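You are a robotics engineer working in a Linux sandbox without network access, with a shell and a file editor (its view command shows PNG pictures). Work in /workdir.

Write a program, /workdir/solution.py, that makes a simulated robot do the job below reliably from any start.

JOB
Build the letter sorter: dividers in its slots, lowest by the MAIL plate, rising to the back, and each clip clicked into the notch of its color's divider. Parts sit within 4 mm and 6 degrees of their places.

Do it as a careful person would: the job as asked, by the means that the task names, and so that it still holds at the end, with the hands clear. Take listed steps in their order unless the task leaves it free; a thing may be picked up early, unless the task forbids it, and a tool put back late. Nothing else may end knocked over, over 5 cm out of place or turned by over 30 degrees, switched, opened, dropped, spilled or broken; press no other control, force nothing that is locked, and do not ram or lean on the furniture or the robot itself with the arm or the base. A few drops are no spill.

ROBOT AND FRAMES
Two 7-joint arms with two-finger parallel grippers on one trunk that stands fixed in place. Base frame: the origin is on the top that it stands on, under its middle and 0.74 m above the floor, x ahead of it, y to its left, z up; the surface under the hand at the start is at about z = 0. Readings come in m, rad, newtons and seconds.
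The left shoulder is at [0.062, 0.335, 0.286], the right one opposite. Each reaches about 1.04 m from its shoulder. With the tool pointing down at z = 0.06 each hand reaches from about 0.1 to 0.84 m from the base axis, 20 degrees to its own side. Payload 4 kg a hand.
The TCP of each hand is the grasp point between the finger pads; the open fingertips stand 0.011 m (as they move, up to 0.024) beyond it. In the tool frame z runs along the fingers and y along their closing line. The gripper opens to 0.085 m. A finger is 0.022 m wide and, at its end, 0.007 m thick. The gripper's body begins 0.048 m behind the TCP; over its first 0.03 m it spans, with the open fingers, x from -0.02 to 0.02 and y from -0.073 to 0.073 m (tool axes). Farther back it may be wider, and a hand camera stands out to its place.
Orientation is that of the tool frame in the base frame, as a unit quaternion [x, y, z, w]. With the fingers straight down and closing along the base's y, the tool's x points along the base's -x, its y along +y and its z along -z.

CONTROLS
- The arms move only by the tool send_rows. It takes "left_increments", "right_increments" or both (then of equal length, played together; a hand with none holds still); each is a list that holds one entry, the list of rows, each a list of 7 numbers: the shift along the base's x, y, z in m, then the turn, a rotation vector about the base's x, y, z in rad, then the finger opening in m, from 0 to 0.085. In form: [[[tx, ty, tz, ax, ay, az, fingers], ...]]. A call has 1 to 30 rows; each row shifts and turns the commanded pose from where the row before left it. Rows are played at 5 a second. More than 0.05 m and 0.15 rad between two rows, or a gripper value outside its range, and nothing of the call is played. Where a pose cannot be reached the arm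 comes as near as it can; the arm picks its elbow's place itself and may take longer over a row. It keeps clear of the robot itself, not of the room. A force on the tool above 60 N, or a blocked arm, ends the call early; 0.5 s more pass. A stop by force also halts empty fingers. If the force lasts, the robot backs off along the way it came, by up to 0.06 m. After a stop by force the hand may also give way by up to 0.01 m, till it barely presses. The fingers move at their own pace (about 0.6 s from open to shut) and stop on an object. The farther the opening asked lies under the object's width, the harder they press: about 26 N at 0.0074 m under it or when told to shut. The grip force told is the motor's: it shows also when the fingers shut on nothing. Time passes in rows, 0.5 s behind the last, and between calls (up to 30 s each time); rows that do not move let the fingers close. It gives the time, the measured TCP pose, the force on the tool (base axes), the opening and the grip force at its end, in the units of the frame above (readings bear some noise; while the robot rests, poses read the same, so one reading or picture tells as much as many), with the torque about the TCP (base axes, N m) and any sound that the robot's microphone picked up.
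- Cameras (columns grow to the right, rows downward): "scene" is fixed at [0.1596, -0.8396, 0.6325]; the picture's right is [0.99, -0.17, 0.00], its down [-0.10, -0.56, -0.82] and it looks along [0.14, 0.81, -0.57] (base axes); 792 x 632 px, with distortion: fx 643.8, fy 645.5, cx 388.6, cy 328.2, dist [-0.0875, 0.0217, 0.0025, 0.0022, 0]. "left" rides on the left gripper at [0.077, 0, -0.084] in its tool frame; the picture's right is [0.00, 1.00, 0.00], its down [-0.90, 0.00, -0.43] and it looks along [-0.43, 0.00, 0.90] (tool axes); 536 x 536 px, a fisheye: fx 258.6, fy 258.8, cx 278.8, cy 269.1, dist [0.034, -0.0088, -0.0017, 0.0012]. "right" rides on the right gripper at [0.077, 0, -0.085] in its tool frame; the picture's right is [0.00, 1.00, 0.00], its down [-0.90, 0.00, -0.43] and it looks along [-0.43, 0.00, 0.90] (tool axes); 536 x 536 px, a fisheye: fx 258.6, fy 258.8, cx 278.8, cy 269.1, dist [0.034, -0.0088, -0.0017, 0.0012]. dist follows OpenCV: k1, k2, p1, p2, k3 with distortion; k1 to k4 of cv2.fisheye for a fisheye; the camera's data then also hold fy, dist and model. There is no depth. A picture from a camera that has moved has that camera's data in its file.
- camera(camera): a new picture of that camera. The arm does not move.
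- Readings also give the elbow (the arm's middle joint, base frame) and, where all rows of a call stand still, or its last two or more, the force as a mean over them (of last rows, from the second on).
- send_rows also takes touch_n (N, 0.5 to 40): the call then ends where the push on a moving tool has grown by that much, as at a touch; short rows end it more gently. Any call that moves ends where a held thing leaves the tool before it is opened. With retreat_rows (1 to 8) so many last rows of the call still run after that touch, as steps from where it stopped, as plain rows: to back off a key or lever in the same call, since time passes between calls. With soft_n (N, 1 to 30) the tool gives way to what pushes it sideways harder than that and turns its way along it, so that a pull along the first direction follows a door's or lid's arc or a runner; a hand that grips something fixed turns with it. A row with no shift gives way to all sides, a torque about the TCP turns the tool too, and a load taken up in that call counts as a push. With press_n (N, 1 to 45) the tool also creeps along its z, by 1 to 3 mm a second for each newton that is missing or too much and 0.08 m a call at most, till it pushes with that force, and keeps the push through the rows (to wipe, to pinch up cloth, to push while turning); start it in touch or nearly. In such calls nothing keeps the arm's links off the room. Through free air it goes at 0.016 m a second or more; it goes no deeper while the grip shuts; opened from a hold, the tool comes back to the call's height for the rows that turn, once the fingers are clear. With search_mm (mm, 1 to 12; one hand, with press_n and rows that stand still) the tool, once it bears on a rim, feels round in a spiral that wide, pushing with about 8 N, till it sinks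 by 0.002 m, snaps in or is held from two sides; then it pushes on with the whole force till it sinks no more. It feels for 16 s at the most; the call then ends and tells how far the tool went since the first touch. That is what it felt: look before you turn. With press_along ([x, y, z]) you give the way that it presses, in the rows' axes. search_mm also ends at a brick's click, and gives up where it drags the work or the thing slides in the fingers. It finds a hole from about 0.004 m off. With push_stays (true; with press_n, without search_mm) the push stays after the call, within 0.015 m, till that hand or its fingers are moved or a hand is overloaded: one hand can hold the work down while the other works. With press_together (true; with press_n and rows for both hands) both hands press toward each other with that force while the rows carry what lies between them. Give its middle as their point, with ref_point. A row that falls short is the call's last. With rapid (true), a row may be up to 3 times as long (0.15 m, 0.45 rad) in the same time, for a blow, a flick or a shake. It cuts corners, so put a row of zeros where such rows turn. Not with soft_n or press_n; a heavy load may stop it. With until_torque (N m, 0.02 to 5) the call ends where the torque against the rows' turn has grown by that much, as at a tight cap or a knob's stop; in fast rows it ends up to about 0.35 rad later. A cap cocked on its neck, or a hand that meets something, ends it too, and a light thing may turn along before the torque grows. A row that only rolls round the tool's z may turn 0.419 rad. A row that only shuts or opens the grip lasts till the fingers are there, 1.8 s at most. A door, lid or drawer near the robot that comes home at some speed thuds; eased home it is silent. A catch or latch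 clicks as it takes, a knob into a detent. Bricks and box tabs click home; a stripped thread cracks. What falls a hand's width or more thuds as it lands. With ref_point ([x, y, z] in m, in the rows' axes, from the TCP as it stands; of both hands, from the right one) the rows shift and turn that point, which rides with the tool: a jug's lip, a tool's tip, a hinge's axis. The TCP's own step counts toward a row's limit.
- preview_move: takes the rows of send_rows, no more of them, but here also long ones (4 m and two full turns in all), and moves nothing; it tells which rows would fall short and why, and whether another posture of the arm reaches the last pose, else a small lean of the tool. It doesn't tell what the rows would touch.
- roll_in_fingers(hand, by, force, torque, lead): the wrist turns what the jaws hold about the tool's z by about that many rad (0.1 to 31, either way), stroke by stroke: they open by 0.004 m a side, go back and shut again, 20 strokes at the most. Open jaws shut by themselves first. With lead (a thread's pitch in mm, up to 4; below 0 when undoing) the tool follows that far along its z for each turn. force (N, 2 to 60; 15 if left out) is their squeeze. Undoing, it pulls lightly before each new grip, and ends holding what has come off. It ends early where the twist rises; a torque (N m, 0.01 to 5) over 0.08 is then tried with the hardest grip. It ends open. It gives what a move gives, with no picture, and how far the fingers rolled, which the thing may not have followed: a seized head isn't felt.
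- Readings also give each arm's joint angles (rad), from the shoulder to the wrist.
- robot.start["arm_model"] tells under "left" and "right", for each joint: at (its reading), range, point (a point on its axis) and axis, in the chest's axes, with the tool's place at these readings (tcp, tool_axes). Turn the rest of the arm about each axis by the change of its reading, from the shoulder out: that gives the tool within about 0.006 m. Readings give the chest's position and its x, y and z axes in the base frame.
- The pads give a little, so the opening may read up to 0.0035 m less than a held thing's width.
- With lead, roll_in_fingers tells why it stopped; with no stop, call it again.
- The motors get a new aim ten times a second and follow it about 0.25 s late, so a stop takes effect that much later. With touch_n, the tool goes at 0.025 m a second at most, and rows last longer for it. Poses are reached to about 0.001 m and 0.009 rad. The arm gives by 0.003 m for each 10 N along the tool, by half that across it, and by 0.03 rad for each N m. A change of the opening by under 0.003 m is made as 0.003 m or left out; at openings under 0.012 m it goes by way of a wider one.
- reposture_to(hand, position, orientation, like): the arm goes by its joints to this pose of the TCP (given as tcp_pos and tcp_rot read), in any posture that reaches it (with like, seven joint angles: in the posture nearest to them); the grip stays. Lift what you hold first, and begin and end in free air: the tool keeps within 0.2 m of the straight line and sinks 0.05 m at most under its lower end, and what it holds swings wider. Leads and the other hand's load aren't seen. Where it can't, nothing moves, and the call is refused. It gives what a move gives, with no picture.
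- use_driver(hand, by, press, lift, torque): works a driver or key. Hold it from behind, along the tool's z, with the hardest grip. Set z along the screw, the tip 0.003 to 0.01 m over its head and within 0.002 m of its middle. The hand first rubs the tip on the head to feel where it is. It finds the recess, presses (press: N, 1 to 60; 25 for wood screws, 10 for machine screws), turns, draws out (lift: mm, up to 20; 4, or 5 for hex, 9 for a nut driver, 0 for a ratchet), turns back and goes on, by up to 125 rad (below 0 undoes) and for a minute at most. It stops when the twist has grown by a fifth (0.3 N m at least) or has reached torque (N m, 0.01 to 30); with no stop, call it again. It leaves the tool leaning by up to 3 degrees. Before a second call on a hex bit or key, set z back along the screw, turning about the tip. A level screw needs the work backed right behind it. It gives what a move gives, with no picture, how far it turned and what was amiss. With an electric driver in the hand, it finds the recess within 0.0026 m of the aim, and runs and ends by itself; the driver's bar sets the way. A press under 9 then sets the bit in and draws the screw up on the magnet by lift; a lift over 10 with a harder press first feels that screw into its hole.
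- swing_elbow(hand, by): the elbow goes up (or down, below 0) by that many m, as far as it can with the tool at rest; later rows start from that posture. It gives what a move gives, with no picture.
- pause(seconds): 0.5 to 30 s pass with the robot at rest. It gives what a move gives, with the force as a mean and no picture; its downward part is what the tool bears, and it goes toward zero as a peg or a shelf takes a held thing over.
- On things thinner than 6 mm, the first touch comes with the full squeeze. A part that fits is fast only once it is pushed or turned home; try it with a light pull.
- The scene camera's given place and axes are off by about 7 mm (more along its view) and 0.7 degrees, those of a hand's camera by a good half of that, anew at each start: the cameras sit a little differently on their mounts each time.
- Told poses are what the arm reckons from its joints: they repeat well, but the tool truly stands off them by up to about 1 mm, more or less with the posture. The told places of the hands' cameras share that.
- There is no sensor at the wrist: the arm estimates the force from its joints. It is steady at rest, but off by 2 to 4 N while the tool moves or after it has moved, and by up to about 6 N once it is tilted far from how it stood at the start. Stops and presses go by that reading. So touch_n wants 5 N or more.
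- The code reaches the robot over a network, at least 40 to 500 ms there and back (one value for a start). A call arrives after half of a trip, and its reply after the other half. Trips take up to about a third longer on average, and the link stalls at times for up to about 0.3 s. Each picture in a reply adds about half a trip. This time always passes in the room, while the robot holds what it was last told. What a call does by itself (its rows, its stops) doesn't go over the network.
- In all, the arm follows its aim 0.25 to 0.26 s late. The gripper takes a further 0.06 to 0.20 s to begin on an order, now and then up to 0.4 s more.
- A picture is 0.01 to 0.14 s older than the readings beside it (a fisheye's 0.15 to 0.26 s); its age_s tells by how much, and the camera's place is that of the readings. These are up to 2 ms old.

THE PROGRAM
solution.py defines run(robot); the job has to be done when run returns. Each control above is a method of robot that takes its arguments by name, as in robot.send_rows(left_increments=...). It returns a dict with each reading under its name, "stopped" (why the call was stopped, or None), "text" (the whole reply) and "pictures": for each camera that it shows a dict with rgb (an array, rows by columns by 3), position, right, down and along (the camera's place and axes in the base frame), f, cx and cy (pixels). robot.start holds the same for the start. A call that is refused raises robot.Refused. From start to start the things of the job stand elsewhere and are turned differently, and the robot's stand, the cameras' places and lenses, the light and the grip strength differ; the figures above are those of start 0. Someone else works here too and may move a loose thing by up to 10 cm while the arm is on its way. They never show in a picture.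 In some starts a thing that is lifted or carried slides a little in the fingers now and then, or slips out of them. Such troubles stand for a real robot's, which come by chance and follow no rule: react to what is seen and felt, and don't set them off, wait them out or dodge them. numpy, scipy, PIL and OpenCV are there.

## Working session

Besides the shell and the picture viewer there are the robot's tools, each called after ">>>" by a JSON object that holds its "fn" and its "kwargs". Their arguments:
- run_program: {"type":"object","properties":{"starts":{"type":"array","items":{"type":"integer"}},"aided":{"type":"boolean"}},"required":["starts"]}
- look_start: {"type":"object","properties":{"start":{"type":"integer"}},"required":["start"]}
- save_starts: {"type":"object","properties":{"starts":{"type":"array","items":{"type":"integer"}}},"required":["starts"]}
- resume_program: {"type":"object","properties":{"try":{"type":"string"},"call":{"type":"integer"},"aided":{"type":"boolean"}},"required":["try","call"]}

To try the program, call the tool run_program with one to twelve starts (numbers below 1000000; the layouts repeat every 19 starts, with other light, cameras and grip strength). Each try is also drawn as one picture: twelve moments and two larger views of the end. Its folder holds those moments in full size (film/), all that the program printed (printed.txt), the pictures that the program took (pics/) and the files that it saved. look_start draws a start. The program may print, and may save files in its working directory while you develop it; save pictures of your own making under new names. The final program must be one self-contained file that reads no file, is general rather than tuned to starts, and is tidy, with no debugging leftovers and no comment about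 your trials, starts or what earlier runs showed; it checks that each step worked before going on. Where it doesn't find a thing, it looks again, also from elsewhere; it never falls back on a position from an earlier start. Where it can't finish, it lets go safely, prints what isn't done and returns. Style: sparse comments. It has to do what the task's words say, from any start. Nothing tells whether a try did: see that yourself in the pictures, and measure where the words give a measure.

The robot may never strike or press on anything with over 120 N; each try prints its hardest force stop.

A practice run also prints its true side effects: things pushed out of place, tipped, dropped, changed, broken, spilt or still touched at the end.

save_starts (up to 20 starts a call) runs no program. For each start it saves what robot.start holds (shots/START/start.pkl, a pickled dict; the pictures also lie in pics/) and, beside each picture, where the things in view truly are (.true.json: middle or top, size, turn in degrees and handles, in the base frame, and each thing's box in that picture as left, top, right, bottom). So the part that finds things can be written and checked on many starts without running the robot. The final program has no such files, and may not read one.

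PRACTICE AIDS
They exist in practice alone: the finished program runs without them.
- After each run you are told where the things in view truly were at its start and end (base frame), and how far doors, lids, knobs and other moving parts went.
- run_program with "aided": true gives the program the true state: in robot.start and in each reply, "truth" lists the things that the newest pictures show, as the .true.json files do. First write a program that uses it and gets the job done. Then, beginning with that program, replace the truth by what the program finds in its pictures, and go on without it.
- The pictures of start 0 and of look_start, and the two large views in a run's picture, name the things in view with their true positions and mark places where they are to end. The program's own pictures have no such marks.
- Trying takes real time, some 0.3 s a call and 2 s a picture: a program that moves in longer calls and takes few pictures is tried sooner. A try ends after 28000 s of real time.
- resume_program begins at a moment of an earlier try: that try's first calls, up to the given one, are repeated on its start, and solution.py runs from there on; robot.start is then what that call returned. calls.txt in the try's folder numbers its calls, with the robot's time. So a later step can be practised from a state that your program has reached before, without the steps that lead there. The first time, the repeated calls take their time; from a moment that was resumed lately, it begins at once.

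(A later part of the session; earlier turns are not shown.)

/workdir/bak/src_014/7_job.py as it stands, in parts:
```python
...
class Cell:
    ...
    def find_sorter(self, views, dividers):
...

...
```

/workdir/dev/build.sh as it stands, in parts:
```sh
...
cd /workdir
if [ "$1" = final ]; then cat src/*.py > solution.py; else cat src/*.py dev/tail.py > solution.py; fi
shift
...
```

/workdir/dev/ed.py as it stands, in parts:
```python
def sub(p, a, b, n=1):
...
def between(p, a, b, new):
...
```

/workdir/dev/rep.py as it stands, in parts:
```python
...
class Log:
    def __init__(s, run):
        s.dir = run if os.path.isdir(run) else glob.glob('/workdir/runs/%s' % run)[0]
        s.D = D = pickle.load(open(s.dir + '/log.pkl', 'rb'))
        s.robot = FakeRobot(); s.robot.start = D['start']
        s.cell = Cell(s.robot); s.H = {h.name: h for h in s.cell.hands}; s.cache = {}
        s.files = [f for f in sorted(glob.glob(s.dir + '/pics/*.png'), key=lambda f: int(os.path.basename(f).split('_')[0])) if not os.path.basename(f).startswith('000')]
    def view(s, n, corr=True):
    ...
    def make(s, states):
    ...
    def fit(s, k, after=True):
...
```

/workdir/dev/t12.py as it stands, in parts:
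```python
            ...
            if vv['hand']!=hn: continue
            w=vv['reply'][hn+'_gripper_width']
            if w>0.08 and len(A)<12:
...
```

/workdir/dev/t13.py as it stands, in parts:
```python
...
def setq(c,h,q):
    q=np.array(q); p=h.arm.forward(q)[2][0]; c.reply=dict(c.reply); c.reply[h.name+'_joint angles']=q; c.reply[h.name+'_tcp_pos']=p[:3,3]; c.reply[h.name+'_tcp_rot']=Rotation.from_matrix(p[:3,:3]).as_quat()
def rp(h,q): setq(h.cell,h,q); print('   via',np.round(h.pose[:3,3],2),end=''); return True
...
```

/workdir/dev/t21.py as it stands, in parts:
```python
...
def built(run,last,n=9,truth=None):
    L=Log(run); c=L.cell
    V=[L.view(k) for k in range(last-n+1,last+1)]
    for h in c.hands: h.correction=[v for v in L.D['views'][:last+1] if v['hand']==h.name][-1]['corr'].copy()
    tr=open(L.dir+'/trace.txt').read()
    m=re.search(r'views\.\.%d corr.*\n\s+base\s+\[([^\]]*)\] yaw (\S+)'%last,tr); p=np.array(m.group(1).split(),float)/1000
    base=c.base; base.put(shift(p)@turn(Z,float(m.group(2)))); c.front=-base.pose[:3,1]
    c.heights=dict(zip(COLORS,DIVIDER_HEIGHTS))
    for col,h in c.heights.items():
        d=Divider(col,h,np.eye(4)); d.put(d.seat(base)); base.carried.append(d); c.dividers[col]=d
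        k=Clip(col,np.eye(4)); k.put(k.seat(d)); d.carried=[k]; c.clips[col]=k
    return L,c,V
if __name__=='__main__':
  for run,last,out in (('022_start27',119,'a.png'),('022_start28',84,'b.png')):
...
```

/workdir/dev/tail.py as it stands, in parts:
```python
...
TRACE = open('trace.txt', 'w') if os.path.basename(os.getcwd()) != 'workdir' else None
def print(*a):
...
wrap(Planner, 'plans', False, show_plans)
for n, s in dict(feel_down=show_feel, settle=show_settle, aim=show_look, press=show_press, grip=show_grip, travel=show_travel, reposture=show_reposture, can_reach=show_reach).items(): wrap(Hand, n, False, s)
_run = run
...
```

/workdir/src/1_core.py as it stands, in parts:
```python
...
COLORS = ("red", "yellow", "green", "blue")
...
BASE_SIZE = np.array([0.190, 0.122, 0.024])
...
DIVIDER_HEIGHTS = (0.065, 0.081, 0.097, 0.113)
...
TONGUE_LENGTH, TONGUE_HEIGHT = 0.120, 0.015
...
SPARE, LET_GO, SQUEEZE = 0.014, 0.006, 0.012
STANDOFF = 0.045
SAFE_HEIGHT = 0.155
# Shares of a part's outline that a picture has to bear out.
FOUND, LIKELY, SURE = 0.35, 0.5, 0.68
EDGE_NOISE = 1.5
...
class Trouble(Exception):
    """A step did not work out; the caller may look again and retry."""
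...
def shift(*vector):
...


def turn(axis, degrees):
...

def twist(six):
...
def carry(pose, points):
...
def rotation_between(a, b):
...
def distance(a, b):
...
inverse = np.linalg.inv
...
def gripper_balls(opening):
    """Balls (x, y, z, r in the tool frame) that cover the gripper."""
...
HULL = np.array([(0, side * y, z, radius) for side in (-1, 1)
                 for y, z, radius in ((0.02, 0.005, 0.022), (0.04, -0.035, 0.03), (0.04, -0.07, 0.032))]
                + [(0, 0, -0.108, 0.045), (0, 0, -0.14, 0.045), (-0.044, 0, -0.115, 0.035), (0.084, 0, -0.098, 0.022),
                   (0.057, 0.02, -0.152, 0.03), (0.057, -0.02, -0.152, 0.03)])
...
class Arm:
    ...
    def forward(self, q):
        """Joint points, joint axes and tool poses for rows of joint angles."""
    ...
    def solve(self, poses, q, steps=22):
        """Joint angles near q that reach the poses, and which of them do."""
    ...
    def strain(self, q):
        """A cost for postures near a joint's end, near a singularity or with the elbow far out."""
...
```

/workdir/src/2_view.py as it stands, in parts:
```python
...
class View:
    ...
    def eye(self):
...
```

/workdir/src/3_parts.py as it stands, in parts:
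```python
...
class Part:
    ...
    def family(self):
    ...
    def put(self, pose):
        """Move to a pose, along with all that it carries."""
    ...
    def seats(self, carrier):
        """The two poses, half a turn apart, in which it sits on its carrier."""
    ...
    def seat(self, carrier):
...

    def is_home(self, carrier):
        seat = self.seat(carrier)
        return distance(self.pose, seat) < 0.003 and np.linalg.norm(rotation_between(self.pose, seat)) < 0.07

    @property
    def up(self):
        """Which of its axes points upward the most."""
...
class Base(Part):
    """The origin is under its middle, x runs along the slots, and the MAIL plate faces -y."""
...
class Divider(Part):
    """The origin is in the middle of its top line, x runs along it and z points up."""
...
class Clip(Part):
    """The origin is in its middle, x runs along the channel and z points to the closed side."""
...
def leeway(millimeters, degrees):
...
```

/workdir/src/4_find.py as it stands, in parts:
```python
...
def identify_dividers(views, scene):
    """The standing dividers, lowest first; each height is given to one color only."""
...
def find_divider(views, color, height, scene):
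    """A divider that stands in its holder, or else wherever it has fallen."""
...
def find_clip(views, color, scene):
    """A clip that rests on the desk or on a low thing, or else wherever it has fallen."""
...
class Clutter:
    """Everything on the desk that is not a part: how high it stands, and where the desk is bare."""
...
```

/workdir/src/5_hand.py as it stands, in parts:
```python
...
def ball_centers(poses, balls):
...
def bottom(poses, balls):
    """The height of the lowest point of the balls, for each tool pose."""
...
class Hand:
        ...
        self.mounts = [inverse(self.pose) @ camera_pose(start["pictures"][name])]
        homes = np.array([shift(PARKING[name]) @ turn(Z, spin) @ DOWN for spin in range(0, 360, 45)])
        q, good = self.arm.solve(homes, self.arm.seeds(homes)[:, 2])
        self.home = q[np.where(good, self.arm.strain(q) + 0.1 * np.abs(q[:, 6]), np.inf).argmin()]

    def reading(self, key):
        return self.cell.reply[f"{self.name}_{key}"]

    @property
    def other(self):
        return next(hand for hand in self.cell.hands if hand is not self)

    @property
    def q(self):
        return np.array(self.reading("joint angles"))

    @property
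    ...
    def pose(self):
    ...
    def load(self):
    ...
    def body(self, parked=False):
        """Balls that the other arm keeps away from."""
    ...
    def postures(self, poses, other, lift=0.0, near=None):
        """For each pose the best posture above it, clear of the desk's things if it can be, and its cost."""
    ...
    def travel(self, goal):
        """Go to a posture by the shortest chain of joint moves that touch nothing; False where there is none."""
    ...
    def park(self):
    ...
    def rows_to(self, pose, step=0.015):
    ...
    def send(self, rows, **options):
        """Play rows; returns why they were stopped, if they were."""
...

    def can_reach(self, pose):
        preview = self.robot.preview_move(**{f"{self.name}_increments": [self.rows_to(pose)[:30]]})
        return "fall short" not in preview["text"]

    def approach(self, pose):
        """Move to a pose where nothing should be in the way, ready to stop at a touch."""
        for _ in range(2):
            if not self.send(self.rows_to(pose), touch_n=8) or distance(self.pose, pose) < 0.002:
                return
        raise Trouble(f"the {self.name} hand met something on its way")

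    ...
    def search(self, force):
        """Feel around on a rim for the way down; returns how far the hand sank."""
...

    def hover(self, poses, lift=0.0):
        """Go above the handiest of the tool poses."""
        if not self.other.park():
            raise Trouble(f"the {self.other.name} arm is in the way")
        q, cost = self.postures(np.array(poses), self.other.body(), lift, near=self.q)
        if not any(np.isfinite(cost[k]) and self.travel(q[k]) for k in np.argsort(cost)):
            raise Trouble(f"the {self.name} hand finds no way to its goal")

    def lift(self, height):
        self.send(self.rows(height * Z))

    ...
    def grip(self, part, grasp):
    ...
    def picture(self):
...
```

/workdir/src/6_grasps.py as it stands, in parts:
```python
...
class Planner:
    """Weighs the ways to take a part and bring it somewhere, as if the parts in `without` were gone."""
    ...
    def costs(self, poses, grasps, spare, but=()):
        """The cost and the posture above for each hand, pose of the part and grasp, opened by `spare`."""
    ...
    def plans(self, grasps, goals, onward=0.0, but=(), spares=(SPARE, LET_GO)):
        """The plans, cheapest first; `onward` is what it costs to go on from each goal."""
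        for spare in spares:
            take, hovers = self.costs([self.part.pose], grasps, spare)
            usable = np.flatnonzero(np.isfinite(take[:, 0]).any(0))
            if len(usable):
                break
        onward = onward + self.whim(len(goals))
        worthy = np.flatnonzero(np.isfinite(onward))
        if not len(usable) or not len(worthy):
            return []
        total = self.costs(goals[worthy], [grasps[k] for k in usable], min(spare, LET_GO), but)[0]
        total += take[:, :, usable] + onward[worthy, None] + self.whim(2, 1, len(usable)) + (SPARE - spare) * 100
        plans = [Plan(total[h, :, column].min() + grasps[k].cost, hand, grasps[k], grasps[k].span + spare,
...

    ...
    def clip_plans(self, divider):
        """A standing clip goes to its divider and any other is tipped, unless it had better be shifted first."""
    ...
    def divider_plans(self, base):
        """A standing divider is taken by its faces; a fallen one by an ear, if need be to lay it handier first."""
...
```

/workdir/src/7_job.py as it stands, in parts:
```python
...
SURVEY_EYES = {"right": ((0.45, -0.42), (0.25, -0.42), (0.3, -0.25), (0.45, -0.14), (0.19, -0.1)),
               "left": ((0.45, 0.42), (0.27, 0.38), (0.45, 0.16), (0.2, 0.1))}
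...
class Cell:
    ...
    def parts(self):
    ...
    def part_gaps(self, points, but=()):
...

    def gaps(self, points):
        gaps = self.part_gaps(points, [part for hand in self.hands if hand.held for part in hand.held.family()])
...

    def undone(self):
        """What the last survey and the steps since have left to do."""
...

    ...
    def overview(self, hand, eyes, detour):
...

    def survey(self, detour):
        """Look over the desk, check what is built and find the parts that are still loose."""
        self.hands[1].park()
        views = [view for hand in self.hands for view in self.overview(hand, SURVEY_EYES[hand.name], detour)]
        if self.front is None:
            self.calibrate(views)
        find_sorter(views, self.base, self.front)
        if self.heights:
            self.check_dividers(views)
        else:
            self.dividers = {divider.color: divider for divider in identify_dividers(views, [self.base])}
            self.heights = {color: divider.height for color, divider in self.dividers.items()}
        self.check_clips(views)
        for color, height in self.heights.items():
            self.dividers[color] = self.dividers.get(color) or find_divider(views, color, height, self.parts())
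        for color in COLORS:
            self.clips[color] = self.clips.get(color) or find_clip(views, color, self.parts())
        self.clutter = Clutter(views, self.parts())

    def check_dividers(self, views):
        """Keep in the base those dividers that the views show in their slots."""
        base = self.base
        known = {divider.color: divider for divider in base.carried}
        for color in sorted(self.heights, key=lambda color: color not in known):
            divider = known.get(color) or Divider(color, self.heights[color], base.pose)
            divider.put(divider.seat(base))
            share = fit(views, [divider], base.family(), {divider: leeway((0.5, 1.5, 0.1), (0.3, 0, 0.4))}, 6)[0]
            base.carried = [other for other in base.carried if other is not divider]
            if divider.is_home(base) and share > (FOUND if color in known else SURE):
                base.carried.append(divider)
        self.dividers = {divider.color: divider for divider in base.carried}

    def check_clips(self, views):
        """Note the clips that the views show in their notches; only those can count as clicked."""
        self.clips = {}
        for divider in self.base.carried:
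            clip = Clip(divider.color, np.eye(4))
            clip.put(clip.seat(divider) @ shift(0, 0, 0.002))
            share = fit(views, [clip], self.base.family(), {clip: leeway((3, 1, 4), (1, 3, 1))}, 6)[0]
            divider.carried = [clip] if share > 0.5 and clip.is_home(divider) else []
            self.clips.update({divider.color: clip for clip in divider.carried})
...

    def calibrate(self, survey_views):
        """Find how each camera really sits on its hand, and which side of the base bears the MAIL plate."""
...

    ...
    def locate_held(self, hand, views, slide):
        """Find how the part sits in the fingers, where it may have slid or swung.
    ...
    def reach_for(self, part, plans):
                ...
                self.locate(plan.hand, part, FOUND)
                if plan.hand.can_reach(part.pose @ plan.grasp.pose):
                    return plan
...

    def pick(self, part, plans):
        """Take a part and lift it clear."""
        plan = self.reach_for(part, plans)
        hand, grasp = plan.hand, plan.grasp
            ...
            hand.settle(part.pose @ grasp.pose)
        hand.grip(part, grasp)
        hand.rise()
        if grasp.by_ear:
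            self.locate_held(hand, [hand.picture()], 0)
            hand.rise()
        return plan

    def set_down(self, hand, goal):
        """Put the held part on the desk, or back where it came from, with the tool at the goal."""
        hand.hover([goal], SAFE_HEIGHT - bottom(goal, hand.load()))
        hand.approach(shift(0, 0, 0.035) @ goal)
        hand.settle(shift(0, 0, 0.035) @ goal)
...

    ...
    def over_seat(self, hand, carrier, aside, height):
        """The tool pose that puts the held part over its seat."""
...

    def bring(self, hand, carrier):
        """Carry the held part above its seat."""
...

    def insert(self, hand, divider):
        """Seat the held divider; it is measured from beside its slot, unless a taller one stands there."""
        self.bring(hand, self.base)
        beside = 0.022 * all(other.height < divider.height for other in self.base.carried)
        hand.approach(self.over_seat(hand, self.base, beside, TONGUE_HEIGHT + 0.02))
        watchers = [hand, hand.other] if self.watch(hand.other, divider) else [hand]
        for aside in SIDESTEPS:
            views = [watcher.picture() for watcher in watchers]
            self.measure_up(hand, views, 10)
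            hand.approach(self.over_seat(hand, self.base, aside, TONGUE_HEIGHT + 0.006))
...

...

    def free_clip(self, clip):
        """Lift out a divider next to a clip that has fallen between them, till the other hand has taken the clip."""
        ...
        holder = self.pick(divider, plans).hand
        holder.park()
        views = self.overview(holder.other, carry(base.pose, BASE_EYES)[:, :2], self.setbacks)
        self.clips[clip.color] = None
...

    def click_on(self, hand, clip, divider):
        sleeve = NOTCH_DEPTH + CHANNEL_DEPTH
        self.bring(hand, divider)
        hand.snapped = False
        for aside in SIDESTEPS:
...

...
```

View /workdir/tmp/a.png

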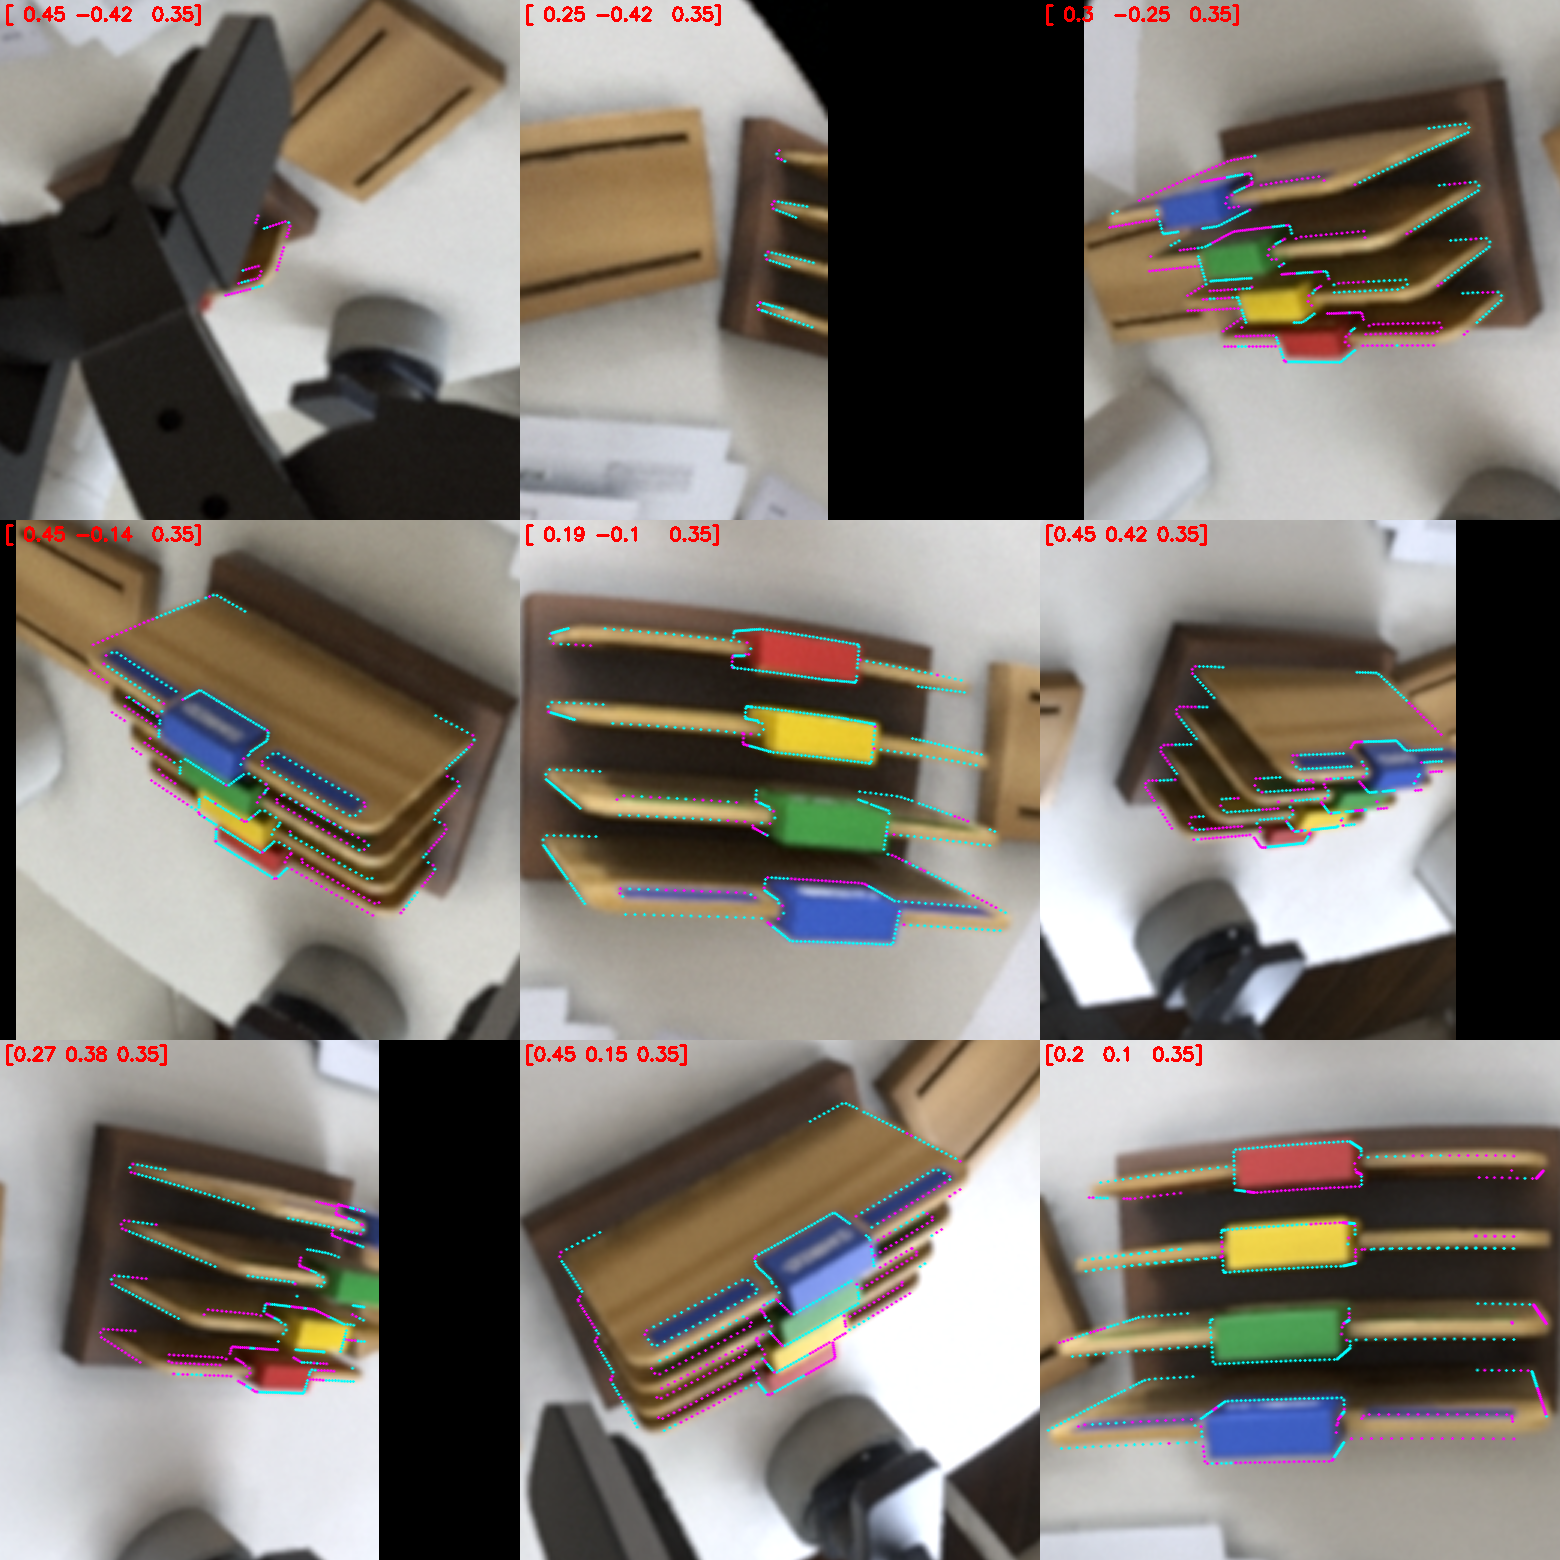

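View /workdir/tmp/b.png

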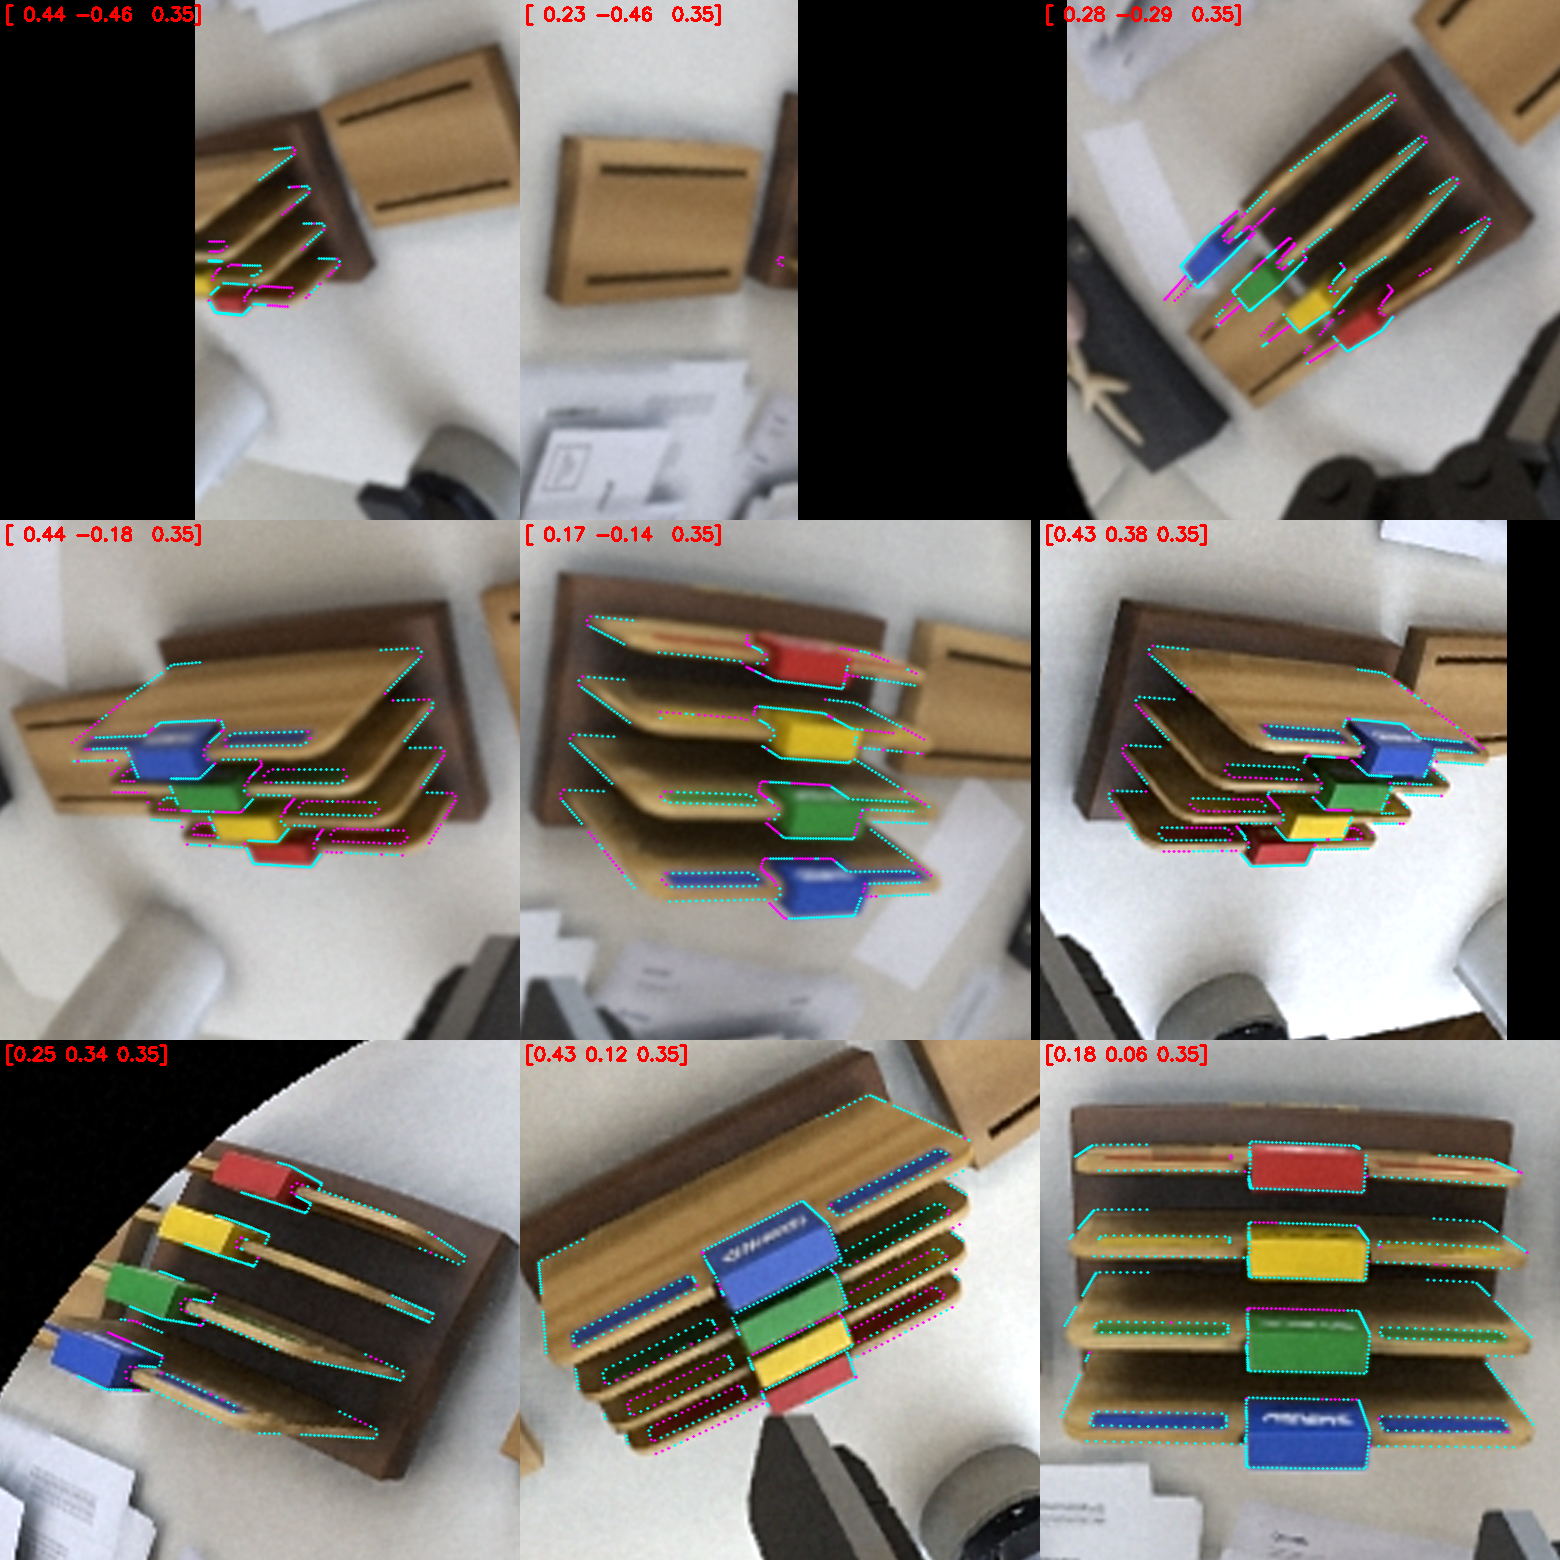

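```bash
cd /workdir/dev; cat > sv.py <<'E'
exec(open('rep.py').read())
import re,time
def surveys(run):
    """(views, base pose, seated colors, clicked colors) per logged survey"""
    tr=open(f'/workdir/runs/{run}/trace.txt').read().split('\n'); seated,clicked=[],[]; cur=None; out=[]; first=True; prev=0; busy=False
    for i,l in enumerate(tr):
        m=re.search(r'(seat_divider|click_on \w+|push_home) (\w+)',l)
        if m: cur=m.group(2)
        if 'free_clip' in l: break
        if 'in slot True' in l and cur not in seated: seated.append(cur)
        if 'press True' in l and cur not in clicked: clicked.append(cur)
        m=re.search(r'surveyed cpu \d+ views\.\.(\d+)',l)
        if m:
            n=int(m.group(1)); b=re.search(r'base\s+\[([^\]]*)\] yaw (\S+)',tr[i+1]); p=np.array(b.group(1).split(),float)/1000
            rng=range(0,9) if n<18 else range(n-8,n+1)
            out.append((rng,n,shift(p)@turn(Z,float(b.group(2))),list(seated),list(clicked)))
    return out
def setup(L,rng,n,pose,seated,clicked):
    c=L.cell; V=[L.view(k) for k in rng]; V=[v for v in V if abs(v.told[2,3]-0.35)<0.02]
    for h in c.hands: h.correction=[v for v in L.D['views'][:n+1] if v['hand']==h.name][-1]['corr'].copy()
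    if n<18:
        for h in c.hands: h.correction=next(v for v in L.D['views'][n+1:] if v['hand']==h.name)['corr'].copy()
    c.base=base=Base(pose); c.front=-base.pose[:3,1]; c.heights=dict(zip(COLORS,DIVIDER_HEIGHTS)); c.dividers={}; c.clips={}; c.clicked=set(clicked)
    for col in seated:
        d=Divider(col,c.heights[col],np.eye(4)); d.put(d.seat(base)); base.carried.append(d); c.dividers[col]=d
        if col in clicked:
            k=Clip(col,np.eye(4)); k.put(k.seat(d)); d.carried=[k]; c.clips[col]=k
    return c,V
RUNS=[os.path.basename(p) for p in sorted(glob.glob('/workdir/runs/0[12]*')) if os.path.exists(p+'/trace.txt') and os.path.exists(p+'/log.pkl') and os.path.basename(p)[:3] in ('017','018','019','022')]
if __name__=='__main__':
  R=[]
  for run in RUNS:
    S=surveys(run)[:7]
    if not S: continue
    L=Log(run)
    for s in S:
        c,V=setup(L,*s); base=c.base
        near=sorted(V,key=lambda v:np.linalg.norm((v.eye-carry(base.pose,(0,-0.04,0)))[:2]))[:2]
        for col in COLORS:
            d=c.dividers.get(col) or Divider(col,c.heights[col],np.eye(4))
            todo=[(d,base,col in s[3],leeway((0.5,1,0.1),(0.3,0,0.3)))]
            if col in s[3]: todo.append((c.clips.get(col) or Clip(col,np.eye(4)),d,col in s[4],leeway((1,1,2),(1,1,1))))
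            for p,car,there,lw in todo:
                r=[]
                for W in (near,near[:1],near[1:]):
                    p.put(p.seat(car)); r.append(fit(W,[p],base.family(),{p:lw},4)[0])
                p.put(p.seat(car))
                R.append((run,s[1],p.name,there,*r))
        L.cache.clear()
    print(run,len(S),flush=True)
  pickle.dump(R,open('/workdir/tmp/shares.pkl','wb'))
E
time python sv.py
```

```text
017_start0 3
017_start10 4
017_start12 4
017_start3 4
017_start7 4
017_start9 4
018_start13 5
018_start14 5
018_start15 4
018_start16 5
019_start19 7
019_start20 4
019_start21 7
019_start23 4
019_start33 3
019_start35 7
022_start24 4
022_start25 3
022_start26 4
022_start27 7
022_start28 3
022_start29 7
real	2m14.986s
user	2m12.360s
sys	0m0.656s
```

```bash
cd /workdir/dev; python - <<'E'
import pickle, numpy as np
np.set_printoptions(precision=2,suppress=True,linewidth=200)
R=pickle.load(open('/workdir/tmp/shares.pkl','rb'))
for kind in ('divider','clip'):
  for there in (True,False):
    S=[r for r in R if kind in r[2] and r[3]==there]; A=np.array([r[4:] for r in S])
    print(kind,there,len(S),'pooled',np.percentile(A[:,0],[0,1,5,50,95,99,100]),'max',np.percentile(A[:,1:].max(1),[0,1,5,50,95,99,100]))
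    o=np.argsort(A[:,0]); 
    for k in (o[:4] if there else o[-4:]): print('     ',S[k][:3],A[k])
E
```

```text
divider True 314 pooled [0.01 0.31 0.46 0.82 0.94 0.96 0.96] max [0.02 0.39 0.59 0.86 0.93 0.94 0.94]
      ('019_start35', 115, 'yellow divider') [0.01 0.02 0.  ]
      ('019_start35', 106, 'yellow divider') [0.18 0.02 0.32]
      ('019_start35', 106, 'green divider') [0.3  0.42 0.47]
      ('022_start26', 107, 'red divider') [0.31 0.39 0.3 ]
divider False 94 pooled [0.   0.   0.   0.   0.03 0.05 0.05] max [0.   0.   0.   0.   0.04 0.07 0.1 ]
      ('019_start19', 16, 'yellow divider') [0.04 0.06 0.02]
      ('019_start21', 16, 'blue divider') [0.04 0.   0.1 ]
      ('017_start7', 16, 'green divider') [0.05 0.05 0.04]
      ('022_start26', 16, 'green divider') [0.05 0.04 0.06]
clip True 91 pooled [0.43 0.51 0.62 0.83 0.94 0.95 0.95] max [0.56 0.63 0.71 0.88 0.92 0.93 0.93]
      ('022_start26', 107, 'blue clip') [0.43 0.78 0.5 ]
      ('022_start26', 107, 'red clip') [0.51 0.7  0.67]
      ('019_start23', 99, 'red clip') [0.59 0.85 0.67]
      ('019_start35', 83, 'red clip') [0.6  0.87 0.64]
clip False 223 pooled [0.   0.   0.   0.   0.02 0.82 0.93] max [0.   0.   0.   0.   0.04 0.81 0.91]
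      ('019_start23', 99, 'green clip') [0.7  0.66 0.67]
      ('019_start19', 134, 'blue clip') [0.85 0.85 0.79]
      ('018_start14', 91, 'red clip') [0.89 0.83 0.85]
      ('018_start14', 74, 'red clip') [0.93 0.85 0.91]
```

```bash
cd /workdir; cat > /tmp/e.py <<'E'
exec(open('/workdir/dev/ed.py').read())
sub('src/1_core.py','SAFE_HEIGHT = 0.155\n','CARRY_HEIGHT, SAFE_HEIGHT = 0.04, 0.155\n')
sub('src/1_core.py','FOUND, LIKELY, SURE = 0.35, 0.5, 0.68','TRACE, FOUND, LIKELY, SURE = 0.2, 0.35, 0.5, 0.68')
sub('dev/tail.py','TRACE','TRACE_FILE',0)
between('src/5_hand.py','    def can_reach(self, pose):','    def approach(','''    def rows_along(self, poses):
        return [[*np.r_[b[:3, 3] - a[:3, 3], rotation_between(a, b)].tolist(), float(self.opening)]
                for a, b in zip(poses, poses[1:])]

    def can_follow(self, poses):
        preview = self.robot.preview_move(**{f"{self.name}_increments": [self.rows_along([self.pose, *poses])]})
        return "fall short" not in preview["text"]

''')
between('src/5_hand.py','    def hover(self, poses','    def lift(self, height)','''    def low_way(self, goal, above):
        """Tool poses on the straight way to `above` over the goal, each as low as the things beneath it allow."""
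        start, spin = self.pose, rotation_between(self.pose, goal)
        steps = np.arange(2 + min(max(distance(start, goal) / 0.012, np.linalg.norm(spin) / 0.08), 27) // 1)
        poses = np.array([twist(np.r_[0, 0, 0, share * spin]) @ start for share in steps / steps[-1]])
        poses[:, :3, 3] = np.linspace(start[:3, 3], goal[:3, 3], len(steps))
        balls, margin = np.vstack([gripper_balls(self.width), self.load()]), 0.012 + 0.1 * self.held.size.max()
        poses[:, 2, 3] += CARRY_HEIGHT - bottom(poses, balls)
        centers, heights = ball_centers(poses, balls), poses[:, 2, 3].copy()
        for rise in np.arange(0, SAFE_HEIGHT, 0.005):
            blocked = (self.cell.gaps(centers + rise * Z, 0.01) - balls[:, 3]).min(1) < margin
            heights[blocked] = poses[blocked, 2, 3] + rise + 0.005
        heights[[0, -1]] = np.maximum(heights[[0, -1]], (start[2, 3], goal[2, 3] + above))
        poses[:, 2, 3] = (heights - 0.015 * np.clip(np.abs(steps[:, None] - steps) - 1, 0, None)).max(1)
        return poses

    def strain_along(self, poses):
        """The worst strain of the arm as it follows the poses; endless where it can't."""
        track = [self.q]
        for pose in poses:
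            q, good = self.arm.solve(pose[None], track[-1][None], 6)
            if not good[0] or np.abs(q - track[-1]).max() > 0.7:
                return np.inf
            track.append(q[0])
        room = self.room(np.array(track), HULL, self.other.body())
        return self.arm.strain(np.array(track[1:])).max() if room.min() > min(0, room[0]) - 0.005 else np.inf

    def ferry(self, goals, above):
        """Carry the held part over the handiest goal: low and straight if the arm can, else high over everything."""
        if not self.other.park():
            raise Trouble(f"the {self.other.name} arm is in the way")
        ways = [self.low_way(goal, above) for goal in goals]
        cost = [self.strain_along([*way, goal]) + 0.3 * np.linalg.norm(rotation_between(self.pose, goal))
                for way, goal in zip(ways, goals)]
        for k in np.argsort(cost):
            if np.isfinite(cost[k]) and self.can_follow([*ways[k], goals[k]]):
                if self.send(self.rows_to(ways[k][0])) or self.send(self.rows_along(ways[k])):
                    raise Trouble(f"the {self.name} hand met something on its way")
                return
        self.rise()
        lift = SAFE_HEIGHT - bottom(goals[0], self.load())
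        q, cost = self.postures(np.array(goals), self.other.body(), lift, near=self.q)
        if not any(np.isfinite(cost[k]) and self.travel(q[k]) for k in np.argsort(cost)):
            raise Trouble(f"the {self.name} hand finds no way to its goal")

''')
sub('src/6_grasps.py','''        total = self.costs(goals[worthy], [grasps[k] for k in usable], min(spare, LET_GO), but)[0]
''','''        total, arrivals = self.costs(goals[worthy], [grasps[k] for k in usable], min(spare, LET_GO), but)
        total += 0.25 * np.abs(arrivals - hovers[:, :, usable]).max(-1)
''')
between('src/7_job.py','    def gaps(self, points):','    def undone','''    def gaps(self, points, doubt=0.0):
        """How far points are from all that no hand holds; clutter counts as nearer by `doubt`."""
        gaps = self.part_gaps(points, [part for hand in self.hands if hand.held for part in hand.held.family()])
        return np.minimum(gaps, self.clutter.gaps(points) - doubt) if self.clutter else gaps

''')
sub('src/7_job.py','plan.hand.can_reach(part.pose @ plan.grasp.pose)','plan.hand.can_follow(\n                        [part.pose @ plan.grasp.pose @ shift(0, 0, -back) for back in (STANDOFF, 0)])')
sub('src/7_job.py','''        """Take a part and lift it clear."""
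''','')
sub('src/7_job.py','''        hand.grip(part, grasp)
        hand.rise()
        if grasp.by_ear:
            self.locate_held(hand, [hand.picture()], 0)
            hand.rise()
''','''        hand.grip(part, grasp)
        if grasp.by_ear:
            hand.lift(2 * CARRY_HEIGHT)
            self.locate_held(hand, [hand.picture()], 0)
''')
sub('src/7_job.py','''        hand.hover([goal], SAFE_HEIGHT - bottom(goal, hand.load()))
''','''        hand.ferry([goal], 0.035)
''')
between('src/7_job.py','    def bring(self, hand, carrier):','        watchers = ','''    def insert(self, hand, divider):
        """Seat the held divider; it is measured from beside its slot, unless a taller one stands there."""
        beside = 0.022 * all(other.height < divider.height for other in self.base.carried)
        goals = shift(beside * self.base.pose[:3, 1]) @ divider.seats(self.base) @ inverse(hand.hold)
        hand.ferry(goals, TONGUE_HEIGHT + 0.02)
        if hand.grasp.by_ear:
            self.locate_held(hand, [hand.picture()], 0)
        hand.approach(self.over_seat(hand, self.base, beside, TONGUE_HEIGHT + 0.02))
''')
sub('src/7_job.py','''        holder.park()
''','''        holder.rise()
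        holder.park()
''')
sub('src/7_job.py','''        self.bring(hand, divider)
''','''        hand.ferry(clip.seats(divider) @ inverse(hand.hold), sleeve + 0.01)
''')
# checks
between('src/7_job.py','    def survey(self, detour):','    def calibrate(','''    def survey(self, detour):
        """Look over the desk, check what is built and find the parts that are still loose."""
        base, views = self.base, []
        self.hands[1].park()
        for hand, side in zip(self.hands, (-1, 1)):
            over_sorter = [base.pose[:2, 3] + (-0.01, 0.07 * side)] if self.heights else []
            views += self.overview(hand, [*SURVEY_EYES[hand.name], *over_sorter], detour)
        if self.front is None:
            self.calibrate(views)
        find_sorter(views, base, self.front)
        if self.heights:
            overhead = sorted(views, key=lambda view: np.linalg.norm((view.eye - base.pose[:3, 3])[:2]))[:2]
            self.check_dividers(overhead)
            self.check_clips(overhead)
        else:
            self.dividers = {divider.color: divider for divider in identify_dividers(views, [base])}
            self.heights = {color: divider.height for color, divider in self.dividers.items()}
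        for color, height in self.heights.items():
            self.dividers[color] = self.dividers.get(color) or find_divider(views, color, height, self.parts())
        for color in COLORS:
            self.clips[color] = self.clips.get(color) or find_clip(views, color, self.parts())
        self.clutter = Clutter(views, self.parts())

    def shows_seated(self, views, part, carrier, known):
        """Whether the views show a part in its seat; less is asked of one that was felt to go there."""
        part.put(part.seat(carrier))
        share = fit(views, [part], self.base.family(), {part: leeway(*part.SEAT_PLAY)}, 4)[0]
        if not known:
            share = fit(views, [part], self.base.family(), {part: leeway(2, 3)}, 6)[0] * part.is_home(carrier)
        return share > (TRACE if known else LIKELY)

    def check_dividers(self, views):
        base = self.base
        fit(views, base.family(), base.family(), {view: leeway(1, 0.15) for view in views}, 4)
        known = {divider.color: divider for divider in base.carried}
        for color in sorted(self.heights, key=lambda color: color not in known):
            divider = known.get(color) or Divider(color, self.heights[color], base.pose)
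            seated = self.shows_seated(views, divider, base, color in known)
            base.carried = [other for other in base.carried if other is not divider] + [divider] * seated
        self.dividers = {divider.color: divider for divider in base.carried}

    def check_clips(self, views):
        self.clips = {}
        for divider in self.base.carried:
            clip = Clip(divider.color, divider.pose)
            divider.carried = [clip] * self.shows_seated(views, clip, divider, clip.color in self.clicked)
            self.clips.update({clip.color: clip for clip in divider.carried})
        self.clicked &= set(self.clips)

''')
sub('src/7_job.py','''        share = fit(views, [part], self.base.family(), {part: leeway(*part.SEAT_PLAY)}, 4)[0]
        if not known:
            share = fit(views, [part], self.base.family(), {part: leeway(2, 3)}, 6)[0] * part.is_home(carrier)
        return share > (TRACE if known else LIKELY)
''','''        share = fit(views, [part], self.base.family(), {part: leeway(0.3, 0.2) if known else leeway(2, 2)}, 6)[0]
        return bool(share > TRACE if known else share > LIKELY and part.is_home(carrier))
''')
between('src/3_parts.py','    def is_home(self, carrier):','    @property','''    def is_home(self, carrier):
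        """Whether it is in its seat, but for a last push."""
        off = inverse(self.seat(carrier)) @ self.pose
        return np.abs(off[:3, 3] / (0.003, 0.002, 0.006)).max() < 1 and off[:3, :3].diagonal().min() > 0.995

''')
sub('dev/tail.py',"can_reach=show_reach","can_follow=show_reach, strain_along=lambda h, a, r, cpu: print('       low way %.2f' % r, 'z', np.round(np.array(a[0])[[0, len(a[0])//2, -2], 2, 3]*1000), 'n', len(a[0]))")
E
python /tmp/e.py; dev/build.sh dev; python - <<'E'
import pickle,numpy as np
D=pickle.load(open('/workdir/runs/022_start27/log.pkl','rb')); print(np.round(D['start']['arm_model']['left']['range'],2))
E
```

```text
1868 solution.py
[[-3.05  3.05]
 [-2.2   2.2 ]
 [-3.05  3.05]
 [ 0.03  2.53]
 [-3.05  3.05]
 [-2.04  2.04]
 [-3.05  3.05]]
```

```bash
cd /workdir/dev; cat > t22.py <<'E'
exec(open('sv.py').read().split("if __name__")[0])
def put_q(h,q):
    p=h.arm.forward(q)[2][0]; r=dict(h.cell.reply); r[h.name+'_joint angles']=list(np.ravel(q)); r[h.name+'_tcp_pos']=p[:3,3]; r[h.name+'_tcp_rot']=Rotation.from_matrix(p[:3,:3]).as_quat(); h.cell.reply=r
def go(h,pose):
    q=h.q[None]; a=h.pose; sp=rotation_between(a,pose)
    for s in np.linspace(0,1,8)[1:]:
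        t=twist(np.r_[0,0,0,s*sp])@a; t[:3,3]=a[:3,3]*(1-s)+s*pose[:3,3]; q,good=h.arm.solve(t[None],q,6)
    put_q(h,q[0]); return good[0]
def simulate(c,verbose=True):
    out=[]
    for h in c.hands: put_q(h,h.home)
    def one(part,plans_for,carrier,above):
        for _ in range(6):
            P=plans_for(Planner(c,part))
            if not P: out.append(f'{part.name}:NOPLAN'); return
            p=P[0]; h=p.hand; put_q(h.other,h.other.home); put_q(h,p.hover); go(h,part.pose@p.grasp.pose)
            c.reply[h.name+'_gripper_width']=p.grasp.span; h.held=part; h.hold=inverse(p.grasp.pose); h.grasp=p.grasp
            final=p.goal[2,3]>BASE_SIZE[2]
            goals=part.seats(carrier)@p.grasp.pose if final else [p.goal@p.grasp.pose]
            if final and isinstance(part,Divider): goals=shift(0.022*c.base.pose[:3,1])@goals
            t=time.process_time(); ways=[h.low_way(g,above if final else 0.035) for g in goals]; cost=[h.strain_along([*w,g]) for w,g in zip(ways,goals)]
            k=np.argmin(cost); z=bottom(ways[k],h.load())
            out.append('%s%s%s%s'%(part.name[0],'D' if isinstance(part,Divider) else 'M' if final else 's' if np.allclose(np.abs(p.goal[2,:3]),np.abs(part.pose[2,:3]),atol=0.1) else 't',h.name[0],'%d/%d'%(np.median(z)*1000,z.max()*1000) if np.isfinite(cost[k]) else ':HIGH'))
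            h.held=None; part.put(p.goal); put_q(h,h.home)
            if final: carrier.carried.append(part); return
    for col in c.heights:
        if c.dividers[col] not in c.base.carried: one(c.dividers[col],lambda p:p.divider_plans(c.base),c.base,0.035)
    for col in c.heights: one(c.clips[col],lambda p:p.clip_plans(c.dividers[col]),c.dividers[col],0.028)
    return out
def first(run):
    f=f'/workdir/tmp/first_{run}.pkl'
    L=Log(run); s=surveys(run)[0]; c,V=setup(L,*s)
    if os.path.exists(f): st,c.clutter=pickle.load(open(f,'rb'))
    else:
        k=next(k for k,F in enumerate(L.D['fits']) if len(F['scene'])==9); st=L.D['fits'][k]['scene']; c.clutter=Clutter(V,list(L.make(st).values())); pickle.dump((st,c.clutter),open(f,'wb'))
    by=L.make(st); c.base=by['base']; c.dividers={col:by[col+' divider'] for col in COLORS}; c.clips={col:by[col+' clip'] for col in COLORS}
    return c
if __name__=='__main__':
    n=hi=0
    for run in sys.argv[1:] or RUNS:
        t=time.process_time(); o=simulate(first(run)); print(run[4:],' '.join(o),'%.0fs'%(time.process_time()-t),flush=True); n+=len(o); hi+=sum('HIGH' in x for x in o)
    print(n,hi)
E
time python t22.py
```

```text
start0 rDr65/65 yDr105/130 gDr65/65 bDl65/65 rsl50/60 rtl41/50 rMr40/140 ysl60/75 ytl41/50 yMr40/140 gsr99/105 gtl41/51 gMr40/140 bsl40/50 btl40/41 bMr90/140 34s
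start10 rDr139/145 yDr122/135 gDr70/110 bDr132/140 rsl40/45 rtl:HIGH rMl52/95 ysl40/40 ytl:HIGH yMl65/110 gsl40/40 gtl:HIGH gMl67/125 btr:HIGH bMl74/140 28s
start12 rDr65/65 yDr105/130 gDr65/105 bDl65/65 rsl45/45 rtl:HIGH rMl57/95 yMl50/115 gtl:HIGH gMl82/125 bMl70/140 19s
start3 rDl65/65 yDr105/125 gDr65/95 bDr65/65 rsl40/40 rtl:HIGH rMl87/95 ysr40/40 ysl40/40 ysl40/40 ysl40/40 ysl40/40 ysl40/40 gtr40/41 gMr55/130 bMl69/140 39s
start7 rDr65/65 yDl120/135 gDr87/110 bDr124/140 rsr110/170 rtr40/41 rMr115/160 ytl40/41 ysl40/40 ysl40/40 ysl40/40 ysl40/40 ysl40/40 gtl43/91 gMl:HIGH btl:HIGH bMl50/140 35s
start9 rDr65/65 yDr109/130 gDr65/100 bDr65/65 rsl40/45 rtl:HIGH rMl75/95 yMl55/120 gtr:HIGH gMl92/125 bMl55/140 15s
start13 rDr65/65 yDr122/135 gDr105/130 bDr124/135 rtl:HIGH rMl50/95 ysl40/40 ytl:HIGH yMl55/110 gsl40/40 gtl:HIGH gMl50/125 btl40/41 bMl50/140 23s
start14 rDl65/65 yDr105/125 gDr65/100 bDl125/135 rtr40/41 rMl80/140 ytr64/91 yMl50/125 gsl40/50 gtr40/41 gMr40/140 btr:HIGH bMl50/140 22s
start15 rDl65/65 yDr109/130 gDr65/100 bDl124/135 rtr41/45 rMr60/140 ysl40/40 ytr40/41 yMr75/120 gsl40/40 gtr41/80 gMr40/140 bsl40/40 btr40/41 bMr79/140 28s
start16 rDr55/65 yDr119/135 gDr67/110 bDr65/65 rsl40/50 rtl40/41 rMl40/95 ytl:HIGH yMl92/110 gsl40/40 gtr40/41 gMl40/125 bsl40/40 btl:HIGH bMl45/140 32s
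start19 rDr65/65 yDr105/125 gDr65/65 bDl65/65 rsl50/55 rtr40/46 rMl60/140 ysl59/70 ytr40/46 yMl40/140 gsr40/65 gtl:HIGH gMl85/140 bsl40/40 btl:HIGH bMl40/140 31s
start20 rDl65/85 yDr104/125 gDr65/65 bDl124/135 rtr119/170 rMr50/140 ysr40/40 ytl:HIGH yMl50/120 gtl:HIGH gMl50/135 bsr40/40 btl:HIGH bMl50/140 23s
start21 rDr55/60 yDl:HIGH gDr84/110 bDr65/65 rsl40/40 rsl40/40 rsl40/40 rsl40/40 rsl40/40 rsl40/40 ysr95/145 ysr40/40 ytr40/45 yMr50/140 gsl40/60 gtl40/41 gMl50/130 bsr135/170 btr40/41 bMr85/140 53s
start23 rDr147/150 yDl105/135 gDr65/100 bDr129/135 rtl:HIGH rMr42/90 ysl40/40 ytl:HIGH yMl50/105 gsl:HIGH gtl:HIGH gMl50/120 btl:HIGH bMl65/140 25s
start33 rDl65/65 yDr105/130 gDr64/65 bDl124/135 rtr40/41 rMl80/140 ytr65/91 yMl50/125 gsl42/50 gtr40/41 gMr40/140 btr40/41 bMl50/140 22s
start35 rDr65/65 yDr120/130 gDr65/105 bDr65/65 rsl40/40 rtl:HIGH rMl42/95 ytl:HIGH yMl87/110 gsl40/40 gtr40/41 gMl50/125 bsl40/40 btl:HIGH bMl50/140 29s
start24 rDl65/65 yDr105/130 gDr65/100 bDl125/135 rsl44/50 rtl40/41 rMl50/95 ysl:HIGH ytr40/41 yMl50/110 gtl:HIGH gMl50/125 bsl40/40 btl40/41 bMl60/140 29s
start25 rDr114/145 yDr112/135 gDr65/105 bDl134/140 rtr40/41 rMl50/95 ysr40/40 ytl41/50 yMl50/125 gtr:HIGH gMl50/135 bsl40/40 btl:HIGH bMl60/140 25s
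start26 rDr65/65 yDl115/135 gDr72/110 bDr124/140 rsl40/50 rtr:HIGH rsl40/40 rsl40/40 rsl40/40 rsl40/40 ytl:HIGH yMl50/120 gtl43/81 gMl:HIGH btl:HIGH bMl50/140 31s
start27 rDl109/130 yDr105/130 gDr65/65 bDl127/135 rtl40/41 rMl75/140 ytl:HIGH yMr45/140 gsr40/40 gtl41/50 gMl40/140 bsl95/140 btl40/41 bMl40/140 24s
Still running in the background as job /tmp/bash_jobs.1000/8991ca2b896c (pid 5568).
```

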